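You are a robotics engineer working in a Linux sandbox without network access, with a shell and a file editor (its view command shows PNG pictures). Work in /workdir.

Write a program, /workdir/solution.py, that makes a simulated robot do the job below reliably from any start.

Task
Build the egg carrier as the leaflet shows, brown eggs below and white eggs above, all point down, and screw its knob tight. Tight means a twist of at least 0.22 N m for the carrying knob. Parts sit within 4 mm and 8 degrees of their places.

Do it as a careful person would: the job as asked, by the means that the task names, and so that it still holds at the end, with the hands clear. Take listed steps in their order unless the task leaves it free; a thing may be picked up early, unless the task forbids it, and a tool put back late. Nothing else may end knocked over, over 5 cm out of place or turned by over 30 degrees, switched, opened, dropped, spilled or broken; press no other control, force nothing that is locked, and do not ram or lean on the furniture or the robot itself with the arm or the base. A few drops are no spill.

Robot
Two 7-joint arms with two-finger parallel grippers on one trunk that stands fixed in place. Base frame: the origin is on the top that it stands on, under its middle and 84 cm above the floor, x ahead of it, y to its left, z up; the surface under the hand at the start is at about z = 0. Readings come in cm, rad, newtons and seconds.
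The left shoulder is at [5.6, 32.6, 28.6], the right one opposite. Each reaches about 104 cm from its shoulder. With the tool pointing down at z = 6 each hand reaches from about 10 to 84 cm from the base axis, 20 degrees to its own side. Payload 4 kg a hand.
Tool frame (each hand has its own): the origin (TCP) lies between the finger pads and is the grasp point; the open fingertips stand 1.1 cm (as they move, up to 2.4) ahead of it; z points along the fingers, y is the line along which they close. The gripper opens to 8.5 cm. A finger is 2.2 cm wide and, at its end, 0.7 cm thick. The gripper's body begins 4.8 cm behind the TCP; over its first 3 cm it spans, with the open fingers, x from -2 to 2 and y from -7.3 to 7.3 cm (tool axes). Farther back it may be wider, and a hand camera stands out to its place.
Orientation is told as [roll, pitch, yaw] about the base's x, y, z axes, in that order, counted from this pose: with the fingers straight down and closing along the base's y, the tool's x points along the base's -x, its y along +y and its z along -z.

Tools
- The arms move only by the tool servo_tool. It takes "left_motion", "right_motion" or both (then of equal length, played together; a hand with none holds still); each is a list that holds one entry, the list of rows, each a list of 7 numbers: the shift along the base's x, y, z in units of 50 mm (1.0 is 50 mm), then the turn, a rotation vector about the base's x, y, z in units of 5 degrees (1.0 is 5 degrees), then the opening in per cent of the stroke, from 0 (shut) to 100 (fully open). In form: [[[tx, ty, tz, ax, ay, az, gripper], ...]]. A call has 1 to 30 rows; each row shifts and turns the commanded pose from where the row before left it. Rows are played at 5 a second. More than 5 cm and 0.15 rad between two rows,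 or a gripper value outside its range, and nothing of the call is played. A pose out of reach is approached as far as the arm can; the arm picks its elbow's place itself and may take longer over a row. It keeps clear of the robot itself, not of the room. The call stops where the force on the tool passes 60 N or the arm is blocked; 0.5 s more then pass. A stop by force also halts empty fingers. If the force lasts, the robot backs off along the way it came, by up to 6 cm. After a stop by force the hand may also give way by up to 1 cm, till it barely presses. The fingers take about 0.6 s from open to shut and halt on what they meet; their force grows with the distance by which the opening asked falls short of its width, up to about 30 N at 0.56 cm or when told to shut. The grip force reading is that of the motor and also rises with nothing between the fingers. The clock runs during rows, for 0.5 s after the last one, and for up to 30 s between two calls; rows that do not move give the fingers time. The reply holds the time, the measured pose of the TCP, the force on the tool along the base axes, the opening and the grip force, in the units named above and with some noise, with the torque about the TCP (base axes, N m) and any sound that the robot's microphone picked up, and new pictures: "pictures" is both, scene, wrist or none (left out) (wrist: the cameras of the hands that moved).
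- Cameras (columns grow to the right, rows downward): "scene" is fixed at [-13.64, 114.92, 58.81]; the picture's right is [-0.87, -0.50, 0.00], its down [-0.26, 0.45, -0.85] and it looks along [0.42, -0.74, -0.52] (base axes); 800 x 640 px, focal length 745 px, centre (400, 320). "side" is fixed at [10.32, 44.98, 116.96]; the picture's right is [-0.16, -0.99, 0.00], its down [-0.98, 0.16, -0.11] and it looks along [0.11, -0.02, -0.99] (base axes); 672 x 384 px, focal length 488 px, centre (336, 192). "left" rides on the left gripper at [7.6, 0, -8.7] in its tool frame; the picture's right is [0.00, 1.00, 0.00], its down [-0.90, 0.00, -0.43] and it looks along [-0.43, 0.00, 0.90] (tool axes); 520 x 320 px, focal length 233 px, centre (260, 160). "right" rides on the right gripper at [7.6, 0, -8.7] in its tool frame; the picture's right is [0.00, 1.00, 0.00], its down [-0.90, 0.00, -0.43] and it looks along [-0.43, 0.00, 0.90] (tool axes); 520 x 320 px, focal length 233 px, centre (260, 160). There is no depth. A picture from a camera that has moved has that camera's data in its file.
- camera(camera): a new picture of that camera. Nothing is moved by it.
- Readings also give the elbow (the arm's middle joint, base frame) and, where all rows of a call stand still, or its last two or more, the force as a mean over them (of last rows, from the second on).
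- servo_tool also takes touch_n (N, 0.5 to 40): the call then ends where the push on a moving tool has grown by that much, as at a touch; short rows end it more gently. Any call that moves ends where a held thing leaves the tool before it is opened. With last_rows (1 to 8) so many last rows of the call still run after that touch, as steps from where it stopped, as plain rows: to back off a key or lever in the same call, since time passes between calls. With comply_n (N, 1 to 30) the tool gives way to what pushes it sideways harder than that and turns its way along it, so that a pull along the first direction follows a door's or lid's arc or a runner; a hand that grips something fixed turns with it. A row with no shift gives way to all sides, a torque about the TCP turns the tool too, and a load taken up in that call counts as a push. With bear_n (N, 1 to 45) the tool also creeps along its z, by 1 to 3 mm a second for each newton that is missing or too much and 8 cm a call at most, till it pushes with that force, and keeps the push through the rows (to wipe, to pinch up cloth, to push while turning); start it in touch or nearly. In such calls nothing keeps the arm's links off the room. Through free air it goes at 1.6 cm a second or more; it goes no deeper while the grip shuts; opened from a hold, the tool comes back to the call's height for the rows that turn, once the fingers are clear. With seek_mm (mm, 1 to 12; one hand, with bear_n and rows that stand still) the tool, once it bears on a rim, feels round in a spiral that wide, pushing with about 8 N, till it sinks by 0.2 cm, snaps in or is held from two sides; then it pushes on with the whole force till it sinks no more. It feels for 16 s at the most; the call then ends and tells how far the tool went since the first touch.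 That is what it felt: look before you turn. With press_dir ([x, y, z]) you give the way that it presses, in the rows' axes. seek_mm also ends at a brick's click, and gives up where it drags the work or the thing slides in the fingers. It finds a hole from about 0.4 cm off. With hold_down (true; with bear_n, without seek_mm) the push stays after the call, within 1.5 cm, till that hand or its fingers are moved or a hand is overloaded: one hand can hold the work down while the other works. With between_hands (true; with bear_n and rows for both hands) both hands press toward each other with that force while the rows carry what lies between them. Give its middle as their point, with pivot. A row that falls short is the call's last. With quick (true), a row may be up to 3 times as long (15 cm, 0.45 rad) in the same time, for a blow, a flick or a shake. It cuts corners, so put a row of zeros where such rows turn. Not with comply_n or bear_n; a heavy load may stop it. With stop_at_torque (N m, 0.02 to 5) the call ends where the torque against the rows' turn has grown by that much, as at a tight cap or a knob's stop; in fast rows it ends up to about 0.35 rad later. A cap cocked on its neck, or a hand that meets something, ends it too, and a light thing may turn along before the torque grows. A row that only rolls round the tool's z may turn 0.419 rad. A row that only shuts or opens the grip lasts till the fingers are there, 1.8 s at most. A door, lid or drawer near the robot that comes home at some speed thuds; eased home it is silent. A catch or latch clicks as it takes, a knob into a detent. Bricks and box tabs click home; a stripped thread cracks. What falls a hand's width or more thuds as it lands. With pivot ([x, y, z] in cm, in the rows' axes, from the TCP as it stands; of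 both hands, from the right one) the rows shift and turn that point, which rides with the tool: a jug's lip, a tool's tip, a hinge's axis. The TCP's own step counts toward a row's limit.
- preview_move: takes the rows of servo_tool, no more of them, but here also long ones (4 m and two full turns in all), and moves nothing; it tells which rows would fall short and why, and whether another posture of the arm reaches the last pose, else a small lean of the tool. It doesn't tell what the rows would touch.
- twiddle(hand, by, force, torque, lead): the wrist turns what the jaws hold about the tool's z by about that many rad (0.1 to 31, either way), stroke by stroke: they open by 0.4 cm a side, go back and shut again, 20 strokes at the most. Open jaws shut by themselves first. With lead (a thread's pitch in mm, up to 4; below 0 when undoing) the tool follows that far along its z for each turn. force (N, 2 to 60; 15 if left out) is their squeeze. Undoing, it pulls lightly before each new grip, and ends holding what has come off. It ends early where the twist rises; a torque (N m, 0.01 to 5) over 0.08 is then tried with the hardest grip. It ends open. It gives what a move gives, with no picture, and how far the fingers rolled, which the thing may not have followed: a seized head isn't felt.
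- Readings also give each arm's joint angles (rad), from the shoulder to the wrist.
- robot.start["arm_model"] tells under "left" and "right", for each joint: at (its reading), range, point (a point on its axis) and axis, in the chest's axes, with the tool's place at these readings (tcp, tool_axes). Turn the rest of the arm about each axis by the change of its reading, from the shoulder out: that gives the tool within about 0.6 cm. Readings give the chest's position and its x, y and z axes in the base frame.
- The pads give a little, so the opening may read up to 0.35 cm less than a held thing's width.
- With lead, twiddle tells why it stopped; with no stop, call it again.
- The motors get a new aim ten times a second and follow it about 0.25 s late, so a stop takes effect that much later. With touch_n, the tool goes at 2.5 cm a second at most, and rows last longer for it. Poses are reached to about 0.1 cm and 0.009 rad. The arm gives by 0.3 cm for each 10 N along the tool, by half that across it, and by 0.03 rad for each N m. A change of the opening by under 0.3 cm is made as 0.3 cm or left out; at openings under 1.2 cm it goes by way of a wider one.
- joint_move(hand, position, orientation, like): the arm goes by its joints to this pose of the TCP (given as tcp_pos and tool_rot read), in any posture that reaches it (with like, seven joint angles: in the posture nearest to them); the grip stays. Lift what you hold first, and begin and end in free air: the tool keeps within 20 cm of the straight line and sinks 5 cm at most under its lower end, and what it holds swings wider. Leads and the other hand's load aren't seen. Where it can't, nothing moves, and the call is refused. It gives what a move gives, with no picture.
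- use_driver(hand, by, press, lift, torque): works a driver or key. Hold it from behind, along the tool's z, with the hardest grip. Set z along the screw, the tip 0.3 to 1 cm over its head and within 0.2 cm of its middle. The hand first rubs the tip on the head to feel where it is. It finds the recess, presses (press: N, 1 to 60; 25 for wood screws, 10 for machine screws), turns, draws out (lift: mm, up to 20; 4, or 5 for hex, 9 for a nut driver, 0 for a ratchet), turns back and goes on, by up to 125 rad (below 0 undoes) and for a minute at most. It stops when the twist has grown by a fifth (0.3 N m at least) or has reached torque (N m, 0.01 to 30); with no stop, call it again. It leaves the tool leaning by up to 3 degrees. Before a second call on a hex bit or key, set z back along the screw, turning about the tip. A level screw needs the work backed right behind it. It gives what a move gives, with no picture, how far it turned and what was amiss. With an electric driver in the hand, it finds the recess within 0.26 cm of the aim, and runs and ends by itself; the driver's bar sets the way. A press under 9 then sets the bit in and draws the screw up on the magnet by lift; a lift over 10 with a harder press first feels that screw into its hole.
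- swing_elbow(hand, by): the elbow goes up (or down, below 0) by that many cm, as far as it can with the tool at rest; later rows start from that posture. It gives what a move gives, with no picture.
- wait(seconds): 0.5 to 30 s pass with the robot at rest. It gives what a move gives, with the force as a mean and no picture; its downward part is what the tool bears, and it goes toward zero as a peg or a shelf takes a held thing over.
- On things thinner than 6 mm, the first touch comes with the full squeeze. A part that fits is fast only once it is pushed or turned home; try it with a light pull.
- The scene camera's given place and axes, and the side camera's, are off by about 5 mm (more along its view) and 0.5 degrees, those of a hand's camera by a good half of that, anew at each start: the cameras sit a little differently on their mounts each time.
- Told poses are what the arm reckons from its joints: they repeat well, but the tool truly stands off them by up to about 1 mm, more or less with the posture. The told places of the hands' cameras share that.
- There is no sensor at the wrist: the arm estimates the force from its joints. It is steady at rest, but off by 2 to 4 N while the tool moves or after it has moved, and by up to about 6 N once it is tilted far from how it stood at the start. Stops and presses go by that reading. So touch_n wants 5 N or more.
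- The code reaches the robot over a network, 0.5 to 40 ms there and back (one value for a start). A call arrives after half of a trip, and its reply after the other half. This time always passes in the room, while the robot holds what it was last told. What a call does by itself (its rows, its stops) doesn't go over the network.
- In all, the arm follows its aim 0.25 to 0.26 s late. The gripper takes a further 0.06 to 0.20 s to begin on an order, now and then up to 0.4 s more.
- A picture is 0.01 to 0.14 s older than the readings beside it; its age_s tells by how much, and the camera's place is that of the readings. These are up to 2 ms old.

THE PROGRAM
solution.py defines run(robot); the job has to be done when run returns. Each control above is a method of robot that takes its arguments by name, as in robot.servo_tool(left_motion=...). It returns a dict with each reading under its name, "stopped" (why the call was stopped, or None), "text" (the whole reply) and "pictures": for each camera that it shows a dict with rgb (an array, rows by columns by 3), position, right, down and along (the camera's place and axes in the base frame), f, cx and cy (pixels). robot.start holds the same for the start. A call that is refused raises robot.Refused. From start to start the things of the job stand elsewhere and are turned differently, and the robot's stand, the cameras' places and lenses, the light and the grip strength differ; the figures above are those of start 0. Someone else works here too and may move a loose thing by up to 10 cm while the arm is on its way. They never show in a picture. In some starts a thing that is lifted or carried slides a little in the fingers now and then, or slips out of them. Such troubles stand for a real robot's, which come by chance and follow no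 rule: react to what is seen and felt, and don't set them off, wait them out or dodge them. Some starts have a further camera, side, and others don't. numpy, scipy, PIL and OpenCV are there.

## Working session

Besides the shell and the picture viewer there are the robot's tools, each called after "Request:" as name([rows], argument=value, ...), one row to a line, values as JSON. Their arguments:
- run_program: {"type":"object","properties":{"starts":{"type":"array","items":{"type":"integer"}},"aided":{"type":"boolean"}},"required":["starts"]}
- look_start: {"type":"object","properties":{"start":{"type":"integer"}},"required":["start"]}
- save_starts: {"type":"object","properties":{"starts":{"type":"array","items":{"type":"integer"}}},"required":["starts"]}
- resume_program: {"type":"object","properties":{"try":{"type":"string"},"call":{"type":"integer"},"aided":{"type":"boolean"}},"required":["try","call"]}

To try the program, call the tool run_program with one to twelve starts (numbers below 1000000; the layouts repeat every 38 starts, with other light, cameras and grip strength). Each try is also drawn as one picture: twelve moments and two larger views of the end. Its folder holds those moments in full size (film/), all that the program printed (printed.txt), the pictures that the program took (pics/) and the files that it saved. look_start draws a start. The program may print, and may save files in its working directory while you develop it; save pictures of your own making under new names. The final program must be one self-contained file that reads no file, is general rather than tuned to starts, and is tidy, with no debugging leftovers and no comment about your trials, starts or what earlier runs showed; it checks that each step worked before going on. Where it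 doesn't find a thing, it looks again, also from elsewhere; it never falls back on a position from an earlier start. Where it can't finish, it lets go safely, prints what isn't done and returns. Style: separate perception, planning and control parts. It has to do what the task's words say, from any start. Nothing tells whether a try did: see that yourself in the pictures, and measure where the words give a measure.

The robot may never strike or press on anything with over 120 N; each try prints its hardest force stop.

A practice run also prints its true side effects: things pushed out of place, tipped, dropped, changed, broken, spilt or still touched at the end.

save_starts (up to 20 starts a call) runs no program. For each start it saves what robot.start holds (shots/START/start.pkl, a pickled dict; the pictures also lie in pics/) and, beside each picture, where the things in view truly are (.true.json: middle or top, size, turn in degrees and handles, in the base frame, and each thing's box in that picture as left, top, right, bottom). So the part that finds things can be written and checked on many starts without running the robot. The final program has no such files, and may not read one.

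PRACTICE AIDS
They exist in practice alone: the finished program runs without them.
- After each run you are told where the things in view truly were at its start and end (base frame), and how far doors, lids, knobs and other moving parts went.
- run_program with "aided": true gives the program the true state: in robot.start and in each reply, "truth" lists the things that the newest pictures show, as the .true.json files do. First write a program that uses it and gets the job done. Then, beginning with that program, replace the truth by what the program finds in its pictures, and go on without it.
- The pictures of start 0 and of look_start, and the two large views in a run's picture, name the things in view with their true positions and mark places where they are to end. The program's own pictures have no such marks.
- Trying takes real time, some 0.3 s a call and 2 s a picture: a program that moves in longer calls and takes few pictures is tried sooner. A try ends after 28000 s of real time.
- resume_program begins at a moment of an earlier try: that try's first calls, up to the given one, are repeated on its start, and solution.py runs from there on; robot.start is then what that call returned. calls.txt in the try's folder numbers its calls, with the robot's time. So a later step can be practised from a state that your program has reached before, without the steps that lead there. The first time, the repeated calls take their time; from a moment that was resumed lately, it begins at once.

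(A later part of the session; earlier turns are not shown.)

```bash
cd /workdir && cat src/e1_space.py src/i_job.py; cat t89.py
```

```text
# =============================================================================
# Planning: room to move
# =============================================================================

JOINT_COST = np.array([1.0, 1.0, 0.8, 0.8, 0.4, 0.5, 0.25])
JOINT_SWEEP = np.array([60.0, 70.0, 50.0, 55.0, 30.0, 32.0, 10.0])   # cm of motion per rad, at most
MOST_LEAN = 88.0        # on its ways the tool never points upward
MOST_SAG = 1.5          # rad, of the upper arm: a lower elbow would be lifted by the robot itself


def joint_distance(a, b):
    return length((a - b) * JOINT_COST)


def joint_line(a, b):
    """Postures on the straight way from one to another, a few cm apart."""
    return np.linspace(a, b, 3 + int(np.abs(b - a) @ JOINT_SWEEP / 3.5 + np.abs(b - a).sum() / 0.3))


class Space:
    """The room that one arm has among a set of solids.  Gaps to the robot's own body count for less,
    by the factor shyness."""

    def __init__(self, chain, solids, shyness=1.0):
        self.chain, self.shyness = chain, shyness
        self.room = Obstacles(solids)
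        self.own = Obstacles(column(chain) + CAMERA_MAST)

    def _own_gap(self, centres, radii, limit=3.0):
        return self.own.clearance(centres, radii, limit * self.shyness) / self.shyness

    def hand_gap(self, p, R, balls, limit=3.0):
        """Clearance of the balls that ride with the tool, at each of the poses."""
        gaps, radii = np.zeros(len(p)), balls[:, 3]
        for batch in batches(len(p)):
            centres = carried(balls, p[batch], R[batch])
            gaps[batch] = np.minimum(self.room.clearance(centres, radii, limit), self._own_gap(centres, radii, limit))
        return gaps

    def arm_gap(self, q):
        """Clearance of the links from the room, and of the arm from itself, in each posture."""
        p, R, points, axes = self.chain.frames(q)
        (upper, upper_radii), (fore, fore_radii) = self.chain.link_balls(points, axes)
        folded = length(carried(HAND_ROUGH, p, R)[:, :, None] - upper[:, None]) - HAND_ROUGH[:, 3:] - upper_radii
        return np.min([self.room.clearance(upper, upper_radii), self.room.clearance(fore, fore_radii),
                       self._own_gap(fore[:, 2:], fore_radii[2:]), folded.min((1, 2)) / self.shyness,
                       (MOST_LEAN - angle(R[:, :, 2], -UP)) / 3], 0)

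    def gap(self, q, balls):
        p, R, _, _ = self.chain.frames(q)
        return np.minimum(self.hand_gap(p, R, balls), self.arm_gap(q))

    def gaps_along(self, a, b, balls):
        return self.gap(joint_line(a, b), balls)

    def follow(self, q, poses):
        """Plays tool poses from the postures q as the servo would.  Returns the last postures
        and, for each, the least room for the links and the least slack of the joints."""
        gap, slack = self.arm_gap(q), self.chain.slack(q)
        for p, R in poses:
            q, miss = self.chain.track(q, p, R)
            gap = np.minimum(gap, self.arm_gap(q))
            slack = np.minimum(slack, np.where(miss < 0.05, self.chain.slack(q), -1.0))
        return q, gap, slack


class Router:
    """Finds a way between two postures that is made of a few straight joint motions."""

    def __init__(self, space, balls, start, goal, margin):
        self.space, self.balls, self.margin = space, balls, margin
        self.ends = np.array([start, goal])
        self.end_gaps = space.gap(self.ends, balls) - 0.15
        self.rng = np.random.default_rng(0)

    def way(self, tries):
        """The postures to go through after the start, or None.  Grows a tree from each end."""
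        start, goal = self.ends
        if self._advance(start, goal) is goal:
            return [goal]
        trees = [[(start,)], [(goal,)]]
        for n, aim in enumerate(self._aims(tries)):
            side = n % 2
            reached = self._grow(trees[side], aim, 1.2)
            met = reached and self._grow(trees[1 - side], reached[-1], np.inf)
            if met and met[-1] is reached[-1]:
                way = list(reached + met[-2::-1])
                return self._straighten(way[::-1] if side else way)[1:]
        return None

    def _free(self, q):
        """Which postures have room and the elbow up; near an end, no more is asked than that end has."""
        away = np.abs(q[:, None] - self.ends) @ JOINT_SWEEP
        sag = np.maximum((np.abs(self.ends[:, 1]) + 0.02 - 0.002 * away).max(1), MOST_SAG)
        margin = np.minimum((self.end_gaps + 0.12 * away).min(1), self.margin)
        return (np.abs(q[:, 1]) < sag) & (self.space.gap(q, self.balls) >= margin)

    def _advance(self, a, b):
        """How far the arm gets from a toward b: b itself, a posture on the way, or None."""
        q = joint_line(a, b)
        for first in range(1, len(q), 24):
            free = self._free(q[first:first + 24])
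            if not free.all():
                last = int(0.8 * (first + np.argmin(free) - 1))
                return q[last] if last > 1 else None
        return b

    def _grow(self, tree, aim, stride):
        far = joint_distance(np.array([branch[-1] for branch in tree]), aim)
        branch = tree[np.argmin(far)]
        if far.min() > stride:
            aim = branch[-1] + (aim - branch[-1]) * stride / far.min()
        end = self._advance(branch[-1], aim)
        if end is not None:
            tree.append(branch + (end,))
            return tree[-1]
        return None

    def _aims(self, n):
        """Postures to grow toward: the ends with the hand drawn back, then ones round the direct way."""
        chain, rng, (start, goal) = self.space.chain, self.rng, self.ends
        q = np.tile(self.ends, (n // 2, 1))
        p, R, _, _ = chain.frames(q)
        back = rng.uniform((-26, -12, -4), (3, 12, 18), (n, 3)) * rng.uniform(0.25, 1, (n, 1))
        q = q + rng.normal(0, 0.15, (n, 7))
        drawn, _ = chain.track(q, p + back, turn(rng.normal(0, 0.12, (n, 3))) @ R, steps=4)
        between = start + (goal - start) * rng.uniform(-0.1, 1.1, (n, 1))
        between += rng.normal(0, 1, (n, 7)) * np.minimum(0.25 + 0.006 * np.arange(n), 1.3)[:, None]
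        aims = np.where((rng.random(n) < 0.3 + 0.9 ** np.arange(n))[:, None], drawn, between)
        return np.clip(aims, chain.low + 0.1, chain.high - 0.1)

    def _straighten(self, way):
        def passable(*stops):
            return all(self._advance(a, b) is b for a, b in zip(stops, stops[1:]))

        for share in (0.6, 0.5, 0.3, 0.0):
            i = 0
            while i < len(way) - 2:
                far = next((j for j in range(len(way) - 1, i + 1, -1) if passable(way[i], way[j])), i + 1)
                way, i = way[:i + 1] + way[far:], i + 1
            for i in range(1, len(way) - 1 if share else 0):
                before, after = way[i - 1], way[i + 1]
                behind, ahead = joint_distance(before, way[i]), joint_distance(way[i], after)
                pull = share * (before + behind / (behind + ahead) * (after - before) - way[i])
                for joints in (np.ones(7), np.arange(7) == 6, np.arange(7) >= 4, np.arange(7) % 2 == 0):
                    if passable(before, way[i] + pull * joints, after):
                        way[i] = way[i] + pull * joints
                        break
        return way


def route(space, balls, start, goal):
    """A way with a wide berth if there is one, else with a narrow one."""
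    if space.gap(goal[None], balls)[0] < -0.3:
        return None
    for margin, tries in ((2.2, 120), (0.8, 400), (0.3, 600)):
        way = Router(space, balls, start, goal, margin).way(tries)
        if way is not None:
            return way
    return None


def awkwardness(chain, q):
    """A cost for postures near a joint's end, with a low elbow, or with the upper arm or forearm wound far round."""
    wound = np.maximum(np.abs(q[:, 2]) - 1.5, 0) + np.maximum(np.abs(q[:, 4]) - 1.7, 0)
    return 1.5 * wound + 6 * np.maximum(0.3 - chain.slack(q), 0) + 6 * np.maximum(np.abs(q[:, 1]) - 1.3, 0)


def good_postures(space, now, p, R, costs, balls, count=4):
    """The cheapest free postures that reach one of the poses, counting the way there."""
    free = np.flatnonzero(space.hand_gap(p, R, balls) > 2.0)
    index, q = space.chain.postures(p[free], R[free], slack=0.12)
    if not len(q):
        return []
    gap = space.arm_gap(q)
    cost = costs[free][index] + joint_distance(q, now) + awkwardness(space.chain, q) + (3 - gap)
    chosen = []
    for posture in q[gap > 1.5][np.argsort(cost[gap > 1.5])]:
        if len(chosen) < count and all(joint_distance(posture, other) > 0.5 for other in chosen):
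            chosen.append(posture)
    return chosen


def plan_rest(space, now, balls):
    """Postures in which an arm stands aside, out to its own side."""
    ahead, aside, height, heading = grid((8, 16), (14, 22), (6, 10, 16), np.arange(0, 360, 30))
    shoulder = space.chain.shoulder
    p = shoulder + np.stack([ahead, np.sign(shoulder[1]) * aside, height], 1)
    return good_postures(space, now, p, tool_axes(heading, 0 * heading), -aside / 4, balls)


def plan_look(space, now, balls, room, targets, distance, steepest, earlier):
    """Postures in which the hand camera shows the targets, from other sides than the earlier views
    and, if it can be, looking down no more steeply than given, in degrees."""
    heading, tilt, far = grid(np.arange(0, 360, 30), (-45, -30, -15, 0, 15, 30, 45), (0.85, 1.0, 1.25))
    R = tool_axes(heading, tilt)
    eyes = targets.mean(0) - distance * far[:, None] * (R @ CAMERA_AXES @ unit([0, -0.15, 1]))
    sight = targets - eyes[:, None]
    x, y, z = np.moveaxis(sight @ R @ CAMERA_AXES, -1, 0)
    worth = np.where((np.abs(x) < z) & (y > -0.58 * z) & (y < np.where(np.abs(x) < 0.2 * z, 0.45, 0.1) * z), 1.0, 0.0)
    slope = 90 - angle(sight, -UP)
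    worth *= np.minimum(1.25 * distance / length(sight), 1)
    worth *= np.clip(np.minimum(slope / 36, 1 + (steepest - slope) / 45), 0, 1)
    novelty = np.full(worth.shape, 1.3)
    for view in earlier:
        apart = angle(sight, targets - view.eye) / 50 + angle(R @ Y, view.axes[:, 0])[:, None] / 450
        novelty = np.where(view.sees(targets, room), np.minimum(novelty, np.minimum(apart, 1)), novelty)
    for eye, row in zip(eyes, worth):
        row[row > 0] *= ~room.hide(targets[row > 0], eye)
    gain = (worth * novelty).mean(1)
    useful = gain > 0.05
    return good_postures(space, now, (eyes - R @ CAMERA_AT)[useful], R[useful], -9 * gain[useful], balls)
# =============================================================================
# The job
# =============================================================================

class Job:
    """Goes through the leaflet's steps, and checks each before the next."""

    ATTEMPTS = 10

    def __init__(self, robot):
        self.rig = Rig(robot)
        self.scout = Scout(self.rig)
        self.handler = Handler(self.rig, self.scout)

    @property
    def world(self):
        return self.rig.world

    def build(self):
        if RESUME: restore(self)  # DEV
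        else:  # DEV
            self.scout.survey()  # DEV
        #KEEP self.scout.survey()
        for kind, _ in groupby(BILL):
            if RESUME and resumed_past(self, kind): continue  # DEV
            if kind == "plate":
                self.clear_way()
            if kind.endswith("egg"):
                self.fill_plate(kind)
            elif kind == "knob":
                self.screw_on()
            else:
                self.place(self.world.next_on_post(kind))
        self.rig.look_round(self.world.built[-3:], 26, 2)  # DEV
        for part in self.world.built: as_built(part, self.rig.views, self.rig.room(part))  # DEV
        self.rig.rest(self.rig.arm)

    def clear_way(self):
        """Moves the loose parts that the growing carrier would shut in to the open, while they can be reached."""
        world = self.world
        for part in [part for part in world.loose if length(part.p - world.stand.p) < 20]:
            later = self.rig.planner(part, world.full_carrier())
            if part in world.loose and not later.in_place():
                log('== CLEAR WAY', tell(part))  # DEV
                try:
                    self._carry(part, min(later.stages(), key=lambda stage: stage.lean))
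                except Lost as loss:
                    log('  LOST', loss.place)  # DEV
                    self.handler.withdraw()
                    self.scout.find(BILL, loss.place)

    def fill_plate(self, kind):
        """Puts an egg in each hole of the uppermost plate, till all of them are seen to sit well."""
        world, plate = self.world, self.world.tier()[0]
        order = self.rig.planner(Part(kind, plate.p)).hole_order(plate)
        for rounds_left in (3, 2, 1, 0):
            for hole in order:
                goal = Part(kind, plate.holes()[hole] + EGG_SEAT * UP)
                if all(length(part.p - goal.p) > 2 for part in world.built):
                    self.place(goal)
            for egg, seen in self.scout.inspect_tier():
                log('  FAULT', egg.p, seen and tell(seen))  # DEV
                world.forget(egg)
                if seen and rounds_left and self.rig.planner(seen).transfer(egg)[0]:
                    world.loose.append(seen)
                elif seen:
                    print(f"A {kind} seems to sit askew, and can't be set right.")
                    world.built.append(egg)
            if len(world.tier()) == 1 + len(order):
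                if abs(plate.hole_turn) < (2.0 if rounds_left else 4.0):
                    return
                self._turn_back(world.tier())
        raise Stuck(f"the {kind}s don't all sit well")

    def _turn_back(self, tier):
        log('== TURN BACK', tier[0].hole_turn)  # DEV
        with suppress(Lost):
            self.handler.turn_back(tier)
        self.handler.withdraw()
        self.world.built += [egg for egg in tier if egg not in self.world.built]

    def screw_on(self):
        """Stands the knob on the post's thread, and turns it down till it is tight on its seat."""
        knob = self.world.next_on_post("knob").shifted(KNOB_THREAD * UP)
        self.place(knob)
        for _ in range(3):
            try:
                if self.handler.tighten(knob) and self._confirm(self.world.next_on_post("knob")):
                    return
                break
            except Lost:
                log('  LOST knob')  # DEV
                self.handler.withdraw()
                self.world.forget(knob)
                if not self._confirm(knob):
                    self.place(knob)
        self.world.forget(knob)
        raise Stuck("the knob isn't tight on its seat")

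    def place(self, goal):
        """Gets a part into its place in the carrier, whatever happens to it on the way."""
        for _ in range(self.ATTEMPTS):
            log('== PLACE', goal.kind, goal.p); checkpoint(self)  # DEV
            try:
                if self._move_toward(goal) and self._confirm(goal):
                    return
            except Lost as loss:
                log('  LOST', loss.place)  # DEV
                self.handler.withdraw()
                if length((loss.place - goal.p)[:2]) < 4 and self.world.missing(goal.kind) and self._confirm(goal):
                    return
                self.scout.find(BILL, loss.place)
        raise Stuck(f"a {goal.kind} couldn't be put in its place")

    def _candidates(self, goal):
        """The loose parts that could go to the goal: one that is there already, then those that stand
        upright, the ones outside the tray first."""
        world = self.world
        return sorted((part for part in world.loose if part.kind == goal.kind),
                      key=lambda part: (length(part.p - goal.p) > 2, part.lean > 15,
                                        world.floor(part.p) > MAT_TOP, length(part.p - goal.p)))

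    def _move_toward(self, goal):
        """Takes a part to the goal, or to a stage on its way there.  Tells whether it went to the goal."""
        if not self._candidates(goal):
            self.scout.find([goal.kind])
        if not self._candidates(goal):
            raise Stuck(f"a {goal.kind} wasn't found")
        for part in self._candidates(goal):
            target = self._carry(part, goal)
            if target:
                return target is goal
        raise Stuck(f"no {goal.kind} can be reached")

    def _carry(self, part, goal):
        """Takes this part toward the goal.  Returns the pose in which it was set down; None if it can't be reached."""
        if part.lean > 3 and not self.world.over_plate(part):
            self.scout.examine(part)
        grasps, target = self.rig.planner(part).transfer(goal)
        log('  take', tell(part), len(grasps), 'to', 'goal' if target is goal else tell(target))  # DEV
        if not self.handler.pick(part, grasps):
            return None
        if not any(self.handler.put(target) for _ in range(2)):
            target = self.handler.put_aside()
            goal.take_pose(goal.shifted(self.scout.recheck_stand()))
        if not self.world.in_carrier(target):
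            self.world.loose.append(target)
            if target.lean <= 3:
                self.scout.examine(target)
        return target

    def _confirm(self, goal):
        """Looks whether the part is in its place, from other sides too if need be, and counts it in if
        so.  A plate's turn and its eggs' lean are judged later, when it is full."""
        rig, room = self.rig, self.rig.room()
        for look in (lambda: [rig.snap()], lambda: rig.look_round([goal], 16 + goal.shape.radius, 2) or rig.views):
            seen = as_built(goal, look(), room)
            if seen and abs(seen.p[2] - goal.p[2]) < (0.7 if goal.is_egg else 0.33):
                if goal.kind != "lid" or sits_well(seen, goal, 0.7):
                    self.world.built.append(goal)
                    return True
        if seen:
            self.world.loose.append(seen)
        else:
            self.scout.find([goal.kind], goal.p)
        return False

    def give_up(self, reason):
        """Lets go of what the hand holds, clears the work, and tells what is left to do."""
        rig, handler = self.rig, self.handler
        for step in (handler.withdraw, lambda: rig.arm.held and handler.put_aside(), lambda: rig.rest(rig.arm)):
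            with suppress(Lost, rig.robot.Refused):
                if self.world:
                    step()
        left = BILL[len(self.world.built):] if self.world else BILL
        print(f"Not finished: {reason}.  Still to be put in: {', '.join(left)}.")


def run(robot):
    if RESUME: robot.start.setdefault('arm_model', RESUME['arm_model']); robot.start.setdefault('chest position', RESUME['chest']); [robot.start.setdefault(k, v) for k, v in RESUME['readings'].items()]  # DEV
    job = Job(robot)
    try:
        job.build()
    except Exception as reason:     # whatever ends the work, the hand has to let go safely
        import traceback; traceback.print_exc()  # DEV
        job.give_up(reason)
from st import *
import time
G=Planner.transfer.__globals__;best=[]
G['log']=lambda *a:None
tot=[]
for run in sys.argv[1:]:
    S=[json.loads(l) for l in open(f'runs/{run}/states.txt')];L=open(f'runs/{run}/log.txt').read();print(run)
    for s in S:
        w,ch,q,fx,m=state(run,s['call'])
        mm=re.search(r'\[%d p\d+ [^\]]*\] == PLACE (\D+) \[(.*?)\].*?take (\D+) \[(.*?)\]'%s['call'],L,re.S)
        if not mm or 'egg' not in mm[1]: continue
        goal=Part(mm[1],np.array(mm[2].split(),float));at=np.array(mm[4].split(),float)
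        c=[p for p in w.loose if p.kind==goal.kind]
        if not c: continue
        part=min(c,key=lambda p:length(p.p-at))
        gs,t=Planner(w,ch,q,fx,part).transfer(goal)
        if not gs: print('  none');continue
        g=gs[0];w.forget(part);held=part.seen_from(g.p,g.R);t0=time.process_time()
        reach=Planner(w,ch,g.q,fx,t).reach(t,Grips.of(held,g.width),True)
        grasps=list(reach.grasps(count=72))[::2]
        o=w.kitchen.origin;sp=Space(ch,w.solids()+fx+[box(o+(-35,-70,-5),o+(45,33,LOW_LAYER-0.8))],1.7)
        r=plan_carry(sp,g.q,np.vstack([hand_body(g.width),held.balls()]),grasps,t.p[2]-t.drop())
        dt=time.process_time()-t0;tot.append(bool(r))
        txt='FALLBACK'
        if r:
            c,gr=r;txt=f'up {c[0][0][2]-g.p[2]-g.rise:.1f} low {length(c[1][0]-c[0][0]):.0f} turn {np.degrees(length(turn_between(c[0][1],c[1][1]))):.0f} climb {length(c[2][0]-c[1][0]):.1f} across {length(c[3][0]-c[2][0]):.1f} cost+{gr.cost-grasps[0].cost:.1f}'
        print(f'  {part.kind[:5]} {part.p.round()} lean {part.lean:.0f} -> {t.p.round()} tool {angle(g.R[:,2],-UP):.0f} jd {joint_distance(g.q,grasps[0].q):.1f} n {len(grasps)} {dt:.1f}s',txt,flush=True)
print(sum(tot),len(tot))
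```

```bash
cd /workdir && cat src/a_head.py && sed -n 1,182p src/c_robot.py
```

```text
"""Builds the egg carrier of the leaflet with the left arm and its hand camera.

The file has five parts: models (parts, robot, kitchen), perception, planning,
control, and the job itself.  Lengths are in cm, in the robot's base frame.
"""
import re
from contextlib import suppress
from dataclasses import dataclass, field, replace
from functools import cache, cached_property
from itertools import groupby, islice

import cv2
import numpy as np
from scipy.spatial.transform import Rotation

X, Y, UP = np.eye(3)
TOOL_DOWN = np.diag([-1.0, 1.0, -1.0])


def unit(v):
    v = np.asarray(v, float)
    return v / np.maximum(np.linalg.norm(v, axis=-1, keepdims=True), 1e-12)


def length(v):
    return np.sqrt((np.asarray(v, float) ** 2).sum(-1))


def turn(rotvec):
    return Rotation.from_rotvec(rotvec).as_matrix()


def turn_between(a, b):
    """Rotation vector(s) that take the orientation a to the orientation b."""
    return Rotation.from_matrix(b @ np.swapaxes(a, -1, -2)).as_rotvec()


def spin(degrees):
    """Rotation(s) about the vertical."""
    return turn(np.multiply.outer(np.radians(degrees), UP))


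def upright_to(axis):
    """The least rotation that takes the vertical to this axis."""
    normal = np.cross(UP, axis)
    if length(normal) < 1e-9:
        return np.eye(3) if axis[2] > 0 else turn(np.pi * X)
    return turn(unit(normal) * np.arctan2(length(normal), axis[2]))


def angle(a, b):
    """Angle between two directions, in degrees."""
    return np.degrees(np.arccos(np.clip((unit(a) * unit(b)).sum(-1), -1, 1)))


def tool_axes(heading, tilt):
    """Tool orientation(s): turned by heading about the vertical, and tilted about the
    closing line so that the camera sinks (tilt > 0) or rises (tilt < 0).  In degrees."""
    return spin(heading) @ turn(np.multiply.outer(-np.radians(tilt), Y)) @ TOOL_DOWN


def grid(*values):
    """All combinations of the values, as one flat array for each."""
    return [axis.ravel().astype(float) for axis in np.meshgrid(*values, indexing="ij")]


def batches(count, size=2500):
    """The indices up to the count, in runs that are short enough to be worked on at once."""
    return np.array_split(np.arange(count), 1 + count // size)


def circle(radius, z=0.0, n=48, centre=(0.0, 0.0)):
    a = np.arange(n) * 2 * np.pi / n
    return np.stack([centre[0] + radius * np.cos(a), centre[1] + radius * np.sin(a), np.full(n, z)], 1)
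# =============================================================================
# Models: the robot
# =============================================================================

FULL_OPENING = 8.53
CAMERA_AT = np.array([7.6, 0.0, -8.7])
CAMERA_AXES = np.stack([Y, unit([-0.90, 0.0, -0.43]), unit([-0.43, 0.0, 0.90])], 1)     # right, down, along


def finger_advance(opening):
    """How much farther ahead the fingers stand at this opening than when fully open."""
    return np.sqrt(5.75 ** 2 - (3.7 - (FULL_OPENING - opening) / 2) ** 2) - 4.4


def finger_tip(opening):
    return 1.1 + finger_advance(opening)


def finger_pads(opening):
    """Points on the two finger ends, in the tool frame."""
    tip, inner = finger_tip(opening), opening / 2
    return np.array([(x, side * y, tip - back, 0.0) for side in (-1, 1) for y in (inner, inner + 0.75)
                     for x in (-1.1, 0.0, 1.1) for back in (0.0, 0.9, 1.9, 3.0)])


def hand_balls(opening):
    """Balls (x, y, z, radius) that cover the hand behind its finger ends, in the tool frame."""
    advance, half = finger_advance(opening), opening / 2
    knuckle = np.array([half + 2.45, advance - 4.0])
    crank = np.array([6.2 - 0.21 * (FULL_OPENING - opening) / 2, -8.7 + 0.55 * (FULL_OPENING - opening) / 2])
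    joint, pivot = np.array([half + 0.8, advance - 3.3]), np.array([1.3, -7.7])
    links = [(np.array([half + 0.7, advance - 1.6]), 0.6, 0.6), (joint, 1.3, 0.7)]
    links += [(joint + (pivot - joint) * t, 1.35, 0.65) for t in (0.25, 0.5, 0.75, 1.0)]
    links += [((joint + knuckle) / 2, 0.6, 0.8)]
    links += [(knuckle + (crank - knuckle) * t, 0.6, 0.85) for t in (0.0, 0.33, 0.67, 1.0)]
    balls = [(x * wide, side * y, z, r) for (y, z), wide, r in links for side in (-1, 1) for x in (-1, 1)]
    balls += [(0, y, -8.2, 1.9) for y in (-2.3, 0, 2.3)] + [(0, y, -6.5, 1.75) for y in (-1.0, 1.0)]
    balls += [(x, y, -11.0, 1.2) for x, y, _ in circle(2.7, n=10)]
    balls += [(0, 0, z, 4.0) for z in (-14.0, -16.5, -19.0, -22.0)] + [(0, 0, -26.0, 5.0)]
    balls += [(-4.95, y, z, 0.75) for y in (-0.8, 0.0, 0.8) for z in (-8.95, -10.5, -12.1)]      # plug
    balls += [(-3.8, 0, -9.3, 1.1), (5.2, 0, -11.3, 1.0), (8.2, 0, -9.9, 2.1)]                   # camera
    balls += [(5.6, y, -15.0, 1.9) for y in (-3.2, -1.1, 1.1, 3.2)]
    return np.array(balls, float)


def hand_body(opening):
    return np.vstack([finger_pads(opening), hand_balls(opening)])


def hand_in_sight(opening):
    """Small balls that fill what a hand's camera sees of the hand."""
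    tip, links = finger_tip(opening), hand_balls(opening)[:44]
    fingers = [(x, side * (opening / 2 + out), tip - back, 0.42) for side in (-1, 1)
               for x in np.linspace(-0.75, 0.75, 5) for back in np.arange(0.35, 3.8, 0.35)
               for out in (0.4, 0.5 + 0.25 * back)]
    return np.vstack([fingers, links, links[-16:] * (1, 1.1, 1, 1) + (0.4, 0, -0.6, 0)])


HAND_ROUGH = np.array([(0, 0, -1.0, 3.5), (0, 4.0, -5.5, 3.2), (0, -4.0, -5.5, 3.2), (0, 0, -11.0, 4.0),
                       (7.0, 0, -10.5, 3.0), (0, 0, -17.0, 4.5)])


def carried(balls, p, R):
    """Balls given in the tool frame, for the tool poses p, R: centres (n, m, 3)."""
    return p[:, None] + balls[:, :3] @ np.swapaxes(R, 1, 2)


class Chain:
    """Kinematics of one arm, for many postures at once."""

    # Balls that cover the links: how far along each one lies, how far out along the elbow's axis, and its radius.
    UPPER_BALLS = np.array([(0.3, 0, 5.8), (0.5, 0, 5.6), (0.7, 0, 5.8), (0.86, 0, 6.0), (1.0, 0, 6.8),
                            (0.64, 3.4, 5.4), (0.8, 3.6, 5.4), (0.97, 3.2, 5.4)])
    FORE_BALLS = np.array([(0.22, 0, 6.0), (0.42, 0, 5.0), (0.62, 0, 4.8), (0.82, 0, 5.2), (1.0, 0, 5.7)])

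    def __init__(self, model, chest):
        R, shift, points, axes = np.eye(3), np.zeros(3), [], []
        for point, axis, at in zip(np.array(model["point"]), model["axis"], model["at"]):
            points.append(R @ point + shift)
            axes.append(R @ axis)
            back = turn(-at * unit(axis))
            shift, R = shift + R @ (point - back @ point), R @ back
        points.append(R @ model["tcp"] + shift)
        self.base = points[0] + chest
        self.links = np.diff(points, axis=0)
        self.signs = np.sign(np.sum(axes, axis=1))
        self.low, self.high = np.array(model["range"]).T
        rise = self.links[:, 2]
        self.shoulder = self.base + rise[0] * UP
        self.upper, self.fore, self.hand = rise[1:3].sum(), rise[3:5].sum(), rise[5:7].sum()

    def frames(self, q):
        """Tool position, tool orientation, and a point and the direction of each joint's axis."""
        q = np.atleast_2d(q) * self.signs
        cos, sin = np.cos(q)[..., None], np.sin(q)[..., None]
        x, y, z, p = (np.tile(v, (len(q), 1)) for v in (X, Y, UP, self.base))
        points, axes = [], []
        for i, link in enumerate(self.links):
            c, s = cos[:, i], sin[:, i]
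            points.append(p)
            axes.append((y if i % 2 else z) * self.signs[i])
            if i % 2:
                z, x = c * z + s * x, c * x - s * z
            else:
                x, y = c * x + s * y, c * y - s * x
            p = p + x * link[0] + y * link[1] + z * link[2]
        return p, np.stack([-x, -y, z], 2), np.stack(points, 1), np.stack(axes, 1)

    def link_balls(self, points, axes):
        """Yields the centres and radii of the balls of the upper arm, then those of the forearm."""
        for joint, balls in ((1, self.UPPER_BALLS), (3, self.FORE_BALLS)):
            start, end, hinge = points[:, joint, None], points[:, joint + 2, None], axes[:, 3, None]
            yield start + balls[:, :1] * (end - start) + balls[:, 1:2] * hinge, balls[:, 2]

    def track(self, q, p, R, steps=2):
        """Least joint motion from q to the poses p, R, as the servo does it; also the miss."""
        for step in range(steps + 1):
            now, axes_now, points, axes = self.frames(q)
            error = np.hstack([(p - now) / 100, 0.5 * np.cross(axes_now, R, axis=-2).sum(-1)])
            if step == steps:
                return q, length(error * [100, 100, 100, 30, 30, 30])
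            J = np.concatenate([np.cross(axes, now[:, None] - points) / 100, axes], 2)
            gram = np.swapaxes(J, 1, 2) @ J + 1e-5 * np.eye(6)
            q = q + np.clip((J @ np.linalg.solve(gram, error[..., None]))[..., 0], -0.4, 0.4)

    def slack(self, q):
        """How far the nearest joint is from its end, in rad."""
        return np.minimum(q - self.low, self.high - q).min(-1)

    def postures(self, p, R, swivels=(-70, -45, -20, 0, 20, 45, 70), slack=0.04):
        """All postures with the elbow at these swivel angles (0 is up) that reach the poses.
        Returns the index of the pose and the joint angles of each."""
        reach = p - self.hand * R[:, :, 2] - self.shoulder
        span = length(reach)
        index = np.repeat(np.flatnonzero((span > 23) & (span < self.upper + self.fore - 1.0)), len(swivels))
        swivel = np.radians(np.resize(swivels, len(index)))[:, None]
        span, along = span[index, None], unit(reach[index])
        aside = unit(np.cross(along, UP))
        out = np.cos(swivel) * np.cross(aside, along) + np.sin(swivel) * aside
        cos = (self.upper ** 2 + span ** 2 - self.fore ** 2) / (2 * self.upper * span)
        upper = cos * along + np.sqrt(1 - cos ** 2) * out
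        fore = unit(span * along - self.upper * upper)
        hinge = unit(np.cross(upper, fore))
        first = np.stack([np.cross(hinge, upper), hinge, upper], 2)
        second = np.stack([np.cross(hinge, fore), hinge, fore], 1) @ (R[index] * [-1, -1, 1])
        bend = np.radians(angle(upper, fore))[:, None]
        q = np.vstack([np.hstack([a, bend, b]) for a in self._euler(first) for b in self._euler(second)])
        q, index = (q * self.signs + np.pi) % (2 * np.pi) - np.pi, np.tile(index, 4)
        near = self.slack(q) > -0.05
        q, index = q[near], index[near]
        if len(q):
            q, miss = self.track(q, p[index], R[index], steps=3)
            good = (miss < 0.03) & (self.slack(q) > slack)
            q, index = q[good], index[good]
        return index, q

    @staticmethod
    def _euler(R):
        angles = np.stack([np.arctan2(R[:, 1, 2], R[:, 0, 2]), np.arccos(np.clip(R[:, 2, 2], -1, 1)),
                           np.arctan2(R[:, 2, 1], -R[:, 2, 0])], 1)
        return angles, angles * [1, -1, 1] + [np.pi, 0, np.pi]


CAMERA_MAST = [bar((-2, 0, 0), (-2, 0, 13), 6.0, 0.8), box((-13.5, -3.5, 10), (8.5, 6.5, 16), 0.8),
               bar((-1.5, 0, 13), (-22, 0, 100), 2.5, 1.5)]


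def column(chain):
    """An arm's pedestal and shoulder.  The robot swings its elbow to keep a finger's width off the pedestal."""
    x, y, z = chain.shoulder
    return [bar((x, y, 0), (x, y, z - 7), 4.8, 1.2), box((x - 6.5, y - 3, 0), (x, y + 3, 10), 0.3),
            Solid("egg", chain.shoulder - UP, (6.8, 6.8, 8.0), berth=0.3)]


def arm_solids(chain, q):
    """An arm at rest, as an obstacle for the other one."""
    p, R, points, _ = (a[0] for a in chain.frames(q))
    overhang = 6 * unit(points[3] - points[1]), 5 * unit(points[5] - points[3])
    return column(chain) + [bar(points[1], points[3] + overhang[0], 6.5, 1.5),
                            bar(points[3], points[5] + overhang[1], 6.0, 1.5),
                            bar(points[5], p - 12 * R[:, 2], 5.0, 1.5),
                            Solid("box", p + R @ (3, 0, -7), (7.0, 7.3, 9.5), R, 1.5)]
```

```bash
cd /workdir && cat src/b_parts.py; cat st.py; ls runs | tail -30
```

```text
# =============================================================================
# Models: the parts and the kitchen
# =============================================================================

@dataclass(frozen=True, eq=False)
class Solid:
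    """A box, drum or egg-like ellipsoid, with the berth that the robot gives it."""
    form: str
    p: np.ndarray
    half: tuple
    R: np.ndarray = field(default_factory=lambda: np.eye(3))
    berth: float = 0.0

    def distance(self, points):
        local, half = (points - self.p) @ self.R, np.array(self.half)
        if self.form == "egg":
            scaled = length(local / half)
            return scaled * (scaled - 1) / np.maximum(length(local / half ** 2), 1e-9)
        if self.form == "drum":
            out = np.stack([length(local[..., :2]) - half[0], np.abs(local[..., 2]) - half[2]], -1)
        else:
            out = np.abs(local) - half
        return length(np.maximum(out, 0)) + np.minimum(out.max(-1), 0)

    def chord(self, points, eye):
        """How much of the line from each point to the eye runs inside."""
        start, way = (points - self.p) @ self.R / self.half, (eye - points) @ self.R / self.half
        enter, leave = 0.0, 1.0
        for axes in {"box": ([0], [1], [2]), "drum": ([0, 1], [2]), "egg": ([0, 1, 2],)}[self.form]:
            a = (way[..., axes] ** 2).sum(-1) + 1e-12
            b = (start[..., axes] * way[..., axes]).sum(-1)
            root = np.sqrt(np.maximum(b * b - a * ((start[..., axes] ** 2).sum(-1) - 1), 0))
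            enter, leave = np.maximum(enter, (-b - root) / a), np.minimum(leave, (root - b) / a)
        return np.maximum(leave - enter, 0) * length(eye - points)


def box(low, high, berth=0.0):
    low, high = np.array(low, float), np.array(high, float)
    return Solid("box", (low + high) / 2, tuple((high - low) / 2), berth=berth)


def bar(a, b, radius, berth=0.0):
    a, b = np.array(a, float), np.array(b, float)
    return Solid("drum", (a + b) / 2, (radius, radius, length(b - a) / 2), upright_to(unit(b - a)), berth)


@dataclass(frozen=True)
class Shape:
    """A round part: its profile (radius, height above its middle) from the underside round to
    the top, the width and the stretch of its axis at which it is gripped, and the ring of six
    holes that it may have."""
    profile: tuple
    grip: tuple = ()
    hole_ring: float = 0.0
    hole_radius: float = 0.0

    @cached_property
    def drums(self):
        """Radius, bottom and top of the drums that enclose it."""
        return [(max(r, s), a, b) for (r, a), (s, b) in zip(self.profile, self.profile[1:]) if b > a]

    @cached_property
    def radius(self):
        return max(r for r, _ in self.profile)

    @cached_property
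    def half_height(self):
        return -min(z for _, z in self.profile)


def egg_shape(radius=2.14, half=2.85, taper=0.105):
    t = np.linspace(0, np.pi, 61)
    return Shape(tuple(zip(radius * np.sin(t) * (1 - taper * np.cos(t)), -half * np.cos(t))), (2 * radius, 0.3, 0.3))


def bored(*outside):
    """The profile of a part that slides on the post."""
    low, high = outside[0][1], outside[-1][1]
    return (BORE, low + 0.3), (BORE, low), *outside, (BORE, high), (BORE, high - 0.3)


BORE, POST_RADIUS, POST_LENGTH = 0.5, 0.45, 18.4
SHAPES = {
    "brown egg": egg_shape(),
    "white egg": egg_shape(),
    "short spacer": Shape(bored((1.0, -1.0), (1.0, 1.0)), (2.0, -1.0, 1.0)),
    "long spacer": Shape(bored((1.0, -2.1), (1.0, 2.1)), (2.0, -2.1, 2.1)),
    "plate": Shape(bored((7.8, -1.1), (7.8, -0.75), (1.1, -0.75), (1.1, 1.1)), (2.2, -0.75, 1.1), 5.3, 1.85),
    "lid": Shape(bored((5.8, -1.1), (5.8, -0.75), (1.1, -0.75), (1.1, 1.1)), (2.2, -0.75, 1.1), 3.6, 0.8),
    "knob": Shape(((0.45, -1.5), (0.45, -1.8), (0.95, -1.8), (0.95, -0.3), (1.8, 0.0), (1.8, 1.4), (1.4, 1.8),
                   (0, 1.8)), (3.6, 0.0, 1.4)),
    "stand": Shape(((0, -0.6), (6.0, -0.6), (6.0, 0.6), (POST_RADIUS, 0.6), (POST_RADIUS, 17.2),
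                    (0.4, 17.2), (0.4, 0.6 + POST_LENGTH), (0, 0.6 + POST_LENGTH))),
    "tray": Shape(((0, -1.0), (15.3, -1.0))),
}
TRAY_HALF = (12.2, 9.2, 1.0)
TRAY_HOLES = np.array([(x, y, 1.0) for x in (-9, -3, 3, 9) for y in (-6, 0, 6)], float)
EGG_WAIST = 0.3         # the widest ring lies this far above an egg's middle
EGG_SEAT = 1.2          # an egg's middle above the hole that it sits in
EGG_SWIVEL = -0.45      # and the point of its axis about which it can swivel there
EGG_LYING = 80          # degrees by which a lying egg leans
KNOB_THREAD = 0.74      # the knob is screwed down by this much
UPPER_EGGS_TOP = 13.5   # above the middle of the stand's foot
MAT_TOP = 1.4
LOW_LAYER = 7.5         # no loose part reaches higher
HOLES_HEADING = 90      # the leaflet has a hole of each plate and of the lid in this direction
BILL = ["short spacer", "plate", *["brown egg"] * 6, "long spacer", "plate", *["white egg"] * 6,
        "long spacer", "lid", "knob"]       # in the order of the leaflet's steps


@dataclass(eq=False)
class Part:
    """A thing of the job; the third column of R is its axis, up when it is the right way up."""
    kind: str
    p: np.ndarray
    R: np.ndarray = field(default_factory=lambda: np.eye(3))

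    @property
    def shape(self):
        return SHAPES[self.kind]

    @property
    def axis(self):
        return self.R[:, 2]

    @property
    def lean(self):
        return angle(self.axis, UP)

    @property
    def is_egg(self):
        return self.kind.endswith("egg")

    @property
    def is_spacer(self):
        return self.kind.endswith("spacer")

    @property
    def hole_turn(self):
        """By how many degrees its holes stand off the leaflet's direction."""
        return (np.degrees(np.arctan2(self.R[1, 0], self.R[0, 0])) - HOLES_HEADING + 30) % 60 - 30

    def at(self, local):
        return self.p + np.asarray(local, float) @ self.R.T

    def moved(self, p, R):
        """This part, given in the frame p, R, as seen from the base."""
        return Part(self.kind, p + R @ self.p, R @ self.R)

    def seen_from(self, p, R):
        return Part(self.kind, (self.p - p) @ R, R.T @ self.R)

    def shifted(self, by):
        return Part(self.kind, self.p + by, self.R)

    def turned(self, R, pivot):
        return Part(self.kind, pivot + R @ (self.p - pivot), R @ self.R)

    def take_pose(self, other):
        self.p, self.R = other.p, other.R

    def holes(self):
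        if self.kind == "tray":
            return self.at(TRAY_HOLES)
        return self.at(circle(self.shape.hole_ring, self.shape.drums[0][2], 6))

    def drop(self):
        """How far its lowest point lies under its middle."""
        r, z = np.array(self.shape.profile).T
        return np.max(r * length(self.axis[:2]) - z * self.axis[2])

    def solids(self, berth=0.0):
        if self.is_egg:
            half = self.shape.radius, self.shape.radius, self.shape.half_height - 0.05
            return [Solid("egg", self.at(0.12 * UP), half, self.R, berth)]
        if self.kind == "tray":
            return [Solid("box", self.p, TRAY_HALF, self.R, berth)]
        return [Solid("drum", self.at((a + b) / 2 * UP), (r, r, (b - a) / 2), self.R, berth)
                for r, a, b in self.shape.drums]

    def balls(self):
        """Balls (x, y, z, radius) that outline the part."""
        if self.is_egg:
            local = [(0, 0, EGG_WAIST, self.shape.radius), (0, 0, 1.0, 1.85), (0, 0, -0.6, 1.9), (0, 0, -1.35, 1.5)]
        else:
            local = [(x, y, z, 0.0) for r, a, b in self.shape.drums for z in np.linspace(a, b, 1 + round(b - a))
                     for x, y, _ in circle(r, n=max(8, round(5 * r)))]
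            local += [(x, y, z, 0.3) for r, a, _ in self.shape.drums for ring in np.arange(2.0, r - 0.5, 1.6)
                      for x, y, z in circle(ring, a + 0.3, round(3.5 * ring))]
        local = np.array(local, float)
        return np.hstack([self.at(local[:, :3]), local[:, 3:]])


class Kitchen:
    """The fixed furnishing round the mat.  The robot stands somewhere along the counter, so
    all of it is laid out from the place of the egg tray, which the cameras give."""

    def __init__(self, tray):
        self.origin = tray.p * (1, 1, 0) - (6.0, 19.3, 0)
        self.mat = self._box((-9.0, -57.5, 0), (21.0, 29.5, MAT_TOP))
        self.counter = self._box((-35, -170, -10), (45, 31.5, 0))
        slope = turn(np.radians(28) * Y)
        self.leaflet = Solid("box", self.origin + (31.4, -19.8, 13.5), (0.5, 21.0, 15.6), slope, 0.15)
        self.behind_leaflet = [self._box((25.5, -41, 0), (45, 1, 3))]
        self.pegs = [self._post(16.4, y, 0.35, 2.5, 0.15) for y in (-22.5, -16.5, -10.5)]
        self.clutter = [
            self._post(34.3, 11.8, 5.95, 17.5, 0.15),                 # canister
            self._post(26.0, -52.0, 3.7, 24.0, 0.6),                  # washing-up liquid
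            self._post(33.0, -46.5, 4.8, 29.5, 0.6),                  # spray bottle
            self._post(23.8, -67.2, 6.25, 15.6, 0.1),                 # jug
            self._box((20.5, -63, 0), (27, -58.3, 15.6), 0.3),        # its spout
            self._box((-7.5, -99, 0), (17.7, -72.4, 10.4), 0.1),      # pan
            self._box((20, -130, 0), (45, -72, 22), 1.0),             # colander and tubs
            self._box((30, -72, 0), (45, -50, 32), 1.0),              # bottles
        ]
        self.walls = [
            self._box((13.7, -10.5, 46.5), (45, 46, 140), 1.6),   # shelf with the dish rack
            self._box((15.5, -115, 45.5), (45, -10, 140), 1.6),   # spice shelves
            self._box((28, -13, 36), (45, -7, 47), 1.0),          # shelf brackets
            self._box((44, -200, -10), (60, 200, 140), 1.5),      # back wall
            self._box((19.5, 44.5, -84), (45, 160, 140), 1.5),    # side wall
        ]

    def _box(self, low, high, berth=0.0):
        return box(self.origin + low, self.origin + high, berth)

    def _post(self, x, y, radius, height, berth):
        return bar(self.origin + (x, y, 0), self.origin + (x, y, height), radius, berth)

    def solids(self):
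        return [self.mat, self.counter, self.leaflet] + self.pegs + self.clutter + self.walls


class Obstacles:
    """Distances to a set of solids."""

    def __init__(self, solids):
        self.solids = list(solids)
        middles = np.array([s.p for s in self.solids]).reshape(-1, 3)
        spans = np.array([np.abs(s.R) @ s.half + s.berth for s in self.solids]).reshape(-1, 3)
        self.low, self.high = middles - spans, middles + spans

    def clearance(self, centres, radii, limit=3.0):
        """The least gap, up to the limit, of each of n groups of balls (n, m, 3)."""
        gaps = np.full(len(centres), limit)
        if not len(centres):
            return gaps
        reach = np.broadcast_to(radii, centres.shape[1:2]) + limit
        low, high = (centres - reach[:, None]).min(1), (centres + reach[:, None]).max(1)
        near = ((low[:, None] < self.high) & (high[:, None] > self.low)).all(2)
        for k in np.flatnonzero(near.any(0)):
            rows, solid = near[:, k], self.solids[k]
            gaps[rows] = np.minimum(gaps[rows], (solid.distance(centres[rows]) - radii).min(1) - solid.berth)
        return gaps

    def hide(self, points, eye):
        """Which of the points cannot be seen from the eye."""
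        hidden = np.zeros(len(points), bool)
        if len(points) and self.solids:
            middle = points.mean(0)
            way, spread = unit(eye - middle), length(points - middle).max()
            offset, size = (self.low + self.high) / 2 - middle, length(self.high - self.low) / 2 + spread
            along = np.clip(offset @ way, 0, length(eye - middle))
            for k in np.flatnonzero(length(offset - along[:, None] * way) < size):
                hidden |= self.solids[k].chord(points, eye) > 0.35
        return hidden


class World:
    """What is known of the scene: the fixtures, the loose parts and the parts built in."""

    def __init__(self, tray):
        self.tray, self.kitchen, self.stand = tray, Kitchen(tray), None
        self.loose, self.built = [], []

    def parts(self):
        return [part for part in (self.tray, self.stand, *self.built, *self.loose) if part]

    def solids(self, without=()):
        return self.kitchen.solids() + [s for part in self.parts() if part not in without for s in part.solids()]

    def room(self, *without):
        return Obstacles(self.solids(without))

    def floor(self, points, reach=0.0):
        """Height of the highest surface that could bear a thing within the reach of these points."""
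        height = np.zeros(np.shape(points)[:-1])
        for base in [self.kitchen.mat] + [part.solids()[0] for part in (self.tray, self.stand) if part]:
            level = np.asarray(points) * (1, 1, 0) + base.p[2] * UP
            height = np.where(base.distance(level) < reach, np.maximum(height, base.p[2] + base.half[2]), height)
        return height

    def holes(self):
        """The holes in which an egg can sit."""
        return np.vstack([part.holes() for part in (self.tray, *self.built) if part.kind in ("tray", "plate")])

    @property
    def post_top(self):
        return self.stand.at(self.stand.shape.profile[-1][1] * UP)[2]

    def next_on_post(self, kind):
        """The pose in which a part comes to lie on the stack."""
        stacked = [part for part in (self.stand, *self.built) if not part.is_egg]
        height = stacked[-1].p[2] + stacked[-1].shape.half_height + SHAPES[kind].half_height
        return Part(kind, self.stand.p * (1, 1, 0) + height * UP, spin(HOLES_HEADING))

    def full_carrier(self):
        """The room that the carrier takes up once both of its plates are filled."""
        return bar(self.stand.p, self.stand.p + UPPER_EGGS_TOP * UP, SHAPES["plate"].radius, 0.2)

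    def tier(self):
        """The uppermost plate and what has been built in since."""
        return self.built[max(k for k, part in enumerate(self.built) if part.kind == "plate"):]

    def riding_on(self, base):
        """The tray or the stand, and the parts that would move with it."""
        if base is self.stand:
            return [base] + self.built
        return [base] + [part for part in self.loose if length(base.holes() + EGG_SEAT * UP - part.p).min() < 1.0]

    def over_plate(self, part):
        return part.is_egg and any(other.kind == "plate" and length(other.p - part.p) < 6.5 for other in self.built)

    def turn_round_post(self, parts, degrees):
        for part in parts:
            part.take_pose(part.turned(spin(degrees), self.stand.p))

    def forget(self, part):
        self.loose, self.built = ([other for other in parts if other is not part] for parts in (self.loose, self.built))

    def on_post(self, part):
        return not part.is_egg and length((part.p - self.stand.p)[:2]) < 0.8 and part.lean < 15

    def in_carrier(self, part):
        return self.on_post(part) or self.over_plate(part)

    def missing(self, kind):
        return BILL.count(kind) - sum(part.kind == kind for part in self.parts())

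    def spots(self, pitch, area=None):
        """Points on the counter and the mat that the furnishing leaves free: all round the job, or
        within an area given by its middle and radius."""
        x, y = grid(np.arange(-28, 38, pitch), np.arange(-68, 32, pitch))
        points = self.kitchen.origin + np.stack([x, y, 0 * x], 1)
        if area is not None:
            points = points[length((points - area[0])[:, :2]) < area[1]]
        points[:, 2] = self.floor(points)
        furnishing = Obstacles(self.kitchen.clutter + [self.kitchen.leaflet] + self.kitchen.behind_leaflet)
        return points[furnishing.clearance(points[:, None] + UP, np.zeros(1)) > 0]
from sv import *
def state(run,call):
    S=[json.loads(l) for l in open(glob.glob(f'runs/{run}/states.txt')[0])]
    s=[s for s in S if s['call']<=call][-1]
    load=lambda key:[Part(k,np.array(p),np.array(R)) for k,p,R in s[key]]
    w=World(load('fixed')[0]);w.stand,w.loose,w.built=load('fixed')[1],load('loose'),load('built')
    ch={k:Chain(s['arm_model'][k],np.array(s['chest'])) for k in ('left','right')}
    q={k:np.array(s['readings'][k+'_joint angles']) for k in ch}
    return w,ch['left'],q['left'],CAMERA_MAST+arm_solids(ch['right'],q['right']),np.array(s['mount'])
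log=lambda *a:print(*a)
def picfile(run,n): return sorted(glob.glob(f'runs/{run}'+'/pics/*_left.png'),key=lambda f:int(os.path.basename(f).split('_')[0]))[n]
def snapinfo(run,n):
    f=f'runs/{run}'+'/snaps.txt'
    return [s for s in map(json.loads,open(f)) if s['n']==n][0] if os.path.exists(f) else None
def view(run,n,width=5.2):
    s=snapinfo(run,n);w,ch,q,fx,m=state(run,max(s['call'],first(run)) if s else 99)
    return View(loadpic(picfile(run,n)),m,fx+(arm_solids(ch,np.array(s['q']))[:-2] if s else column(ch)),s['width'] if s else width)
def first(run): return json.loads(open(glob.glob(f'runs/{run}/states.txt')[0]).readline())['call']
def crop(run,n,v,parts,room,half=60,s=3):
    im=draw(v,loadpic(picfile(run,n))['rgb'],parts,room,s);u,y=(v.project(np.mean([p.p for p in parts],0)[None])[0][0]*s).astype(int)
    im=np.pad(im,((half*s,)*2,(half*s,)*2,(0,0)));return im[max(y,0):max(y,0)+2*half*s,max(u,0):max(u,0)+2*half*s]
028_start333
028_start336
028_start339
028_start340
028_start341
029_start324
030_start306
030_start307
030_start311
030_start314
030_start317
030_start325
030_start329
030_start330
030_start331
030_start333
030_start336
030_start341
031_start366
031_start367
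031_start368
031_start369
031_start370
031_start371
031_start372
031_start373
031_start374
031_start375
031_start376
031_start377
```

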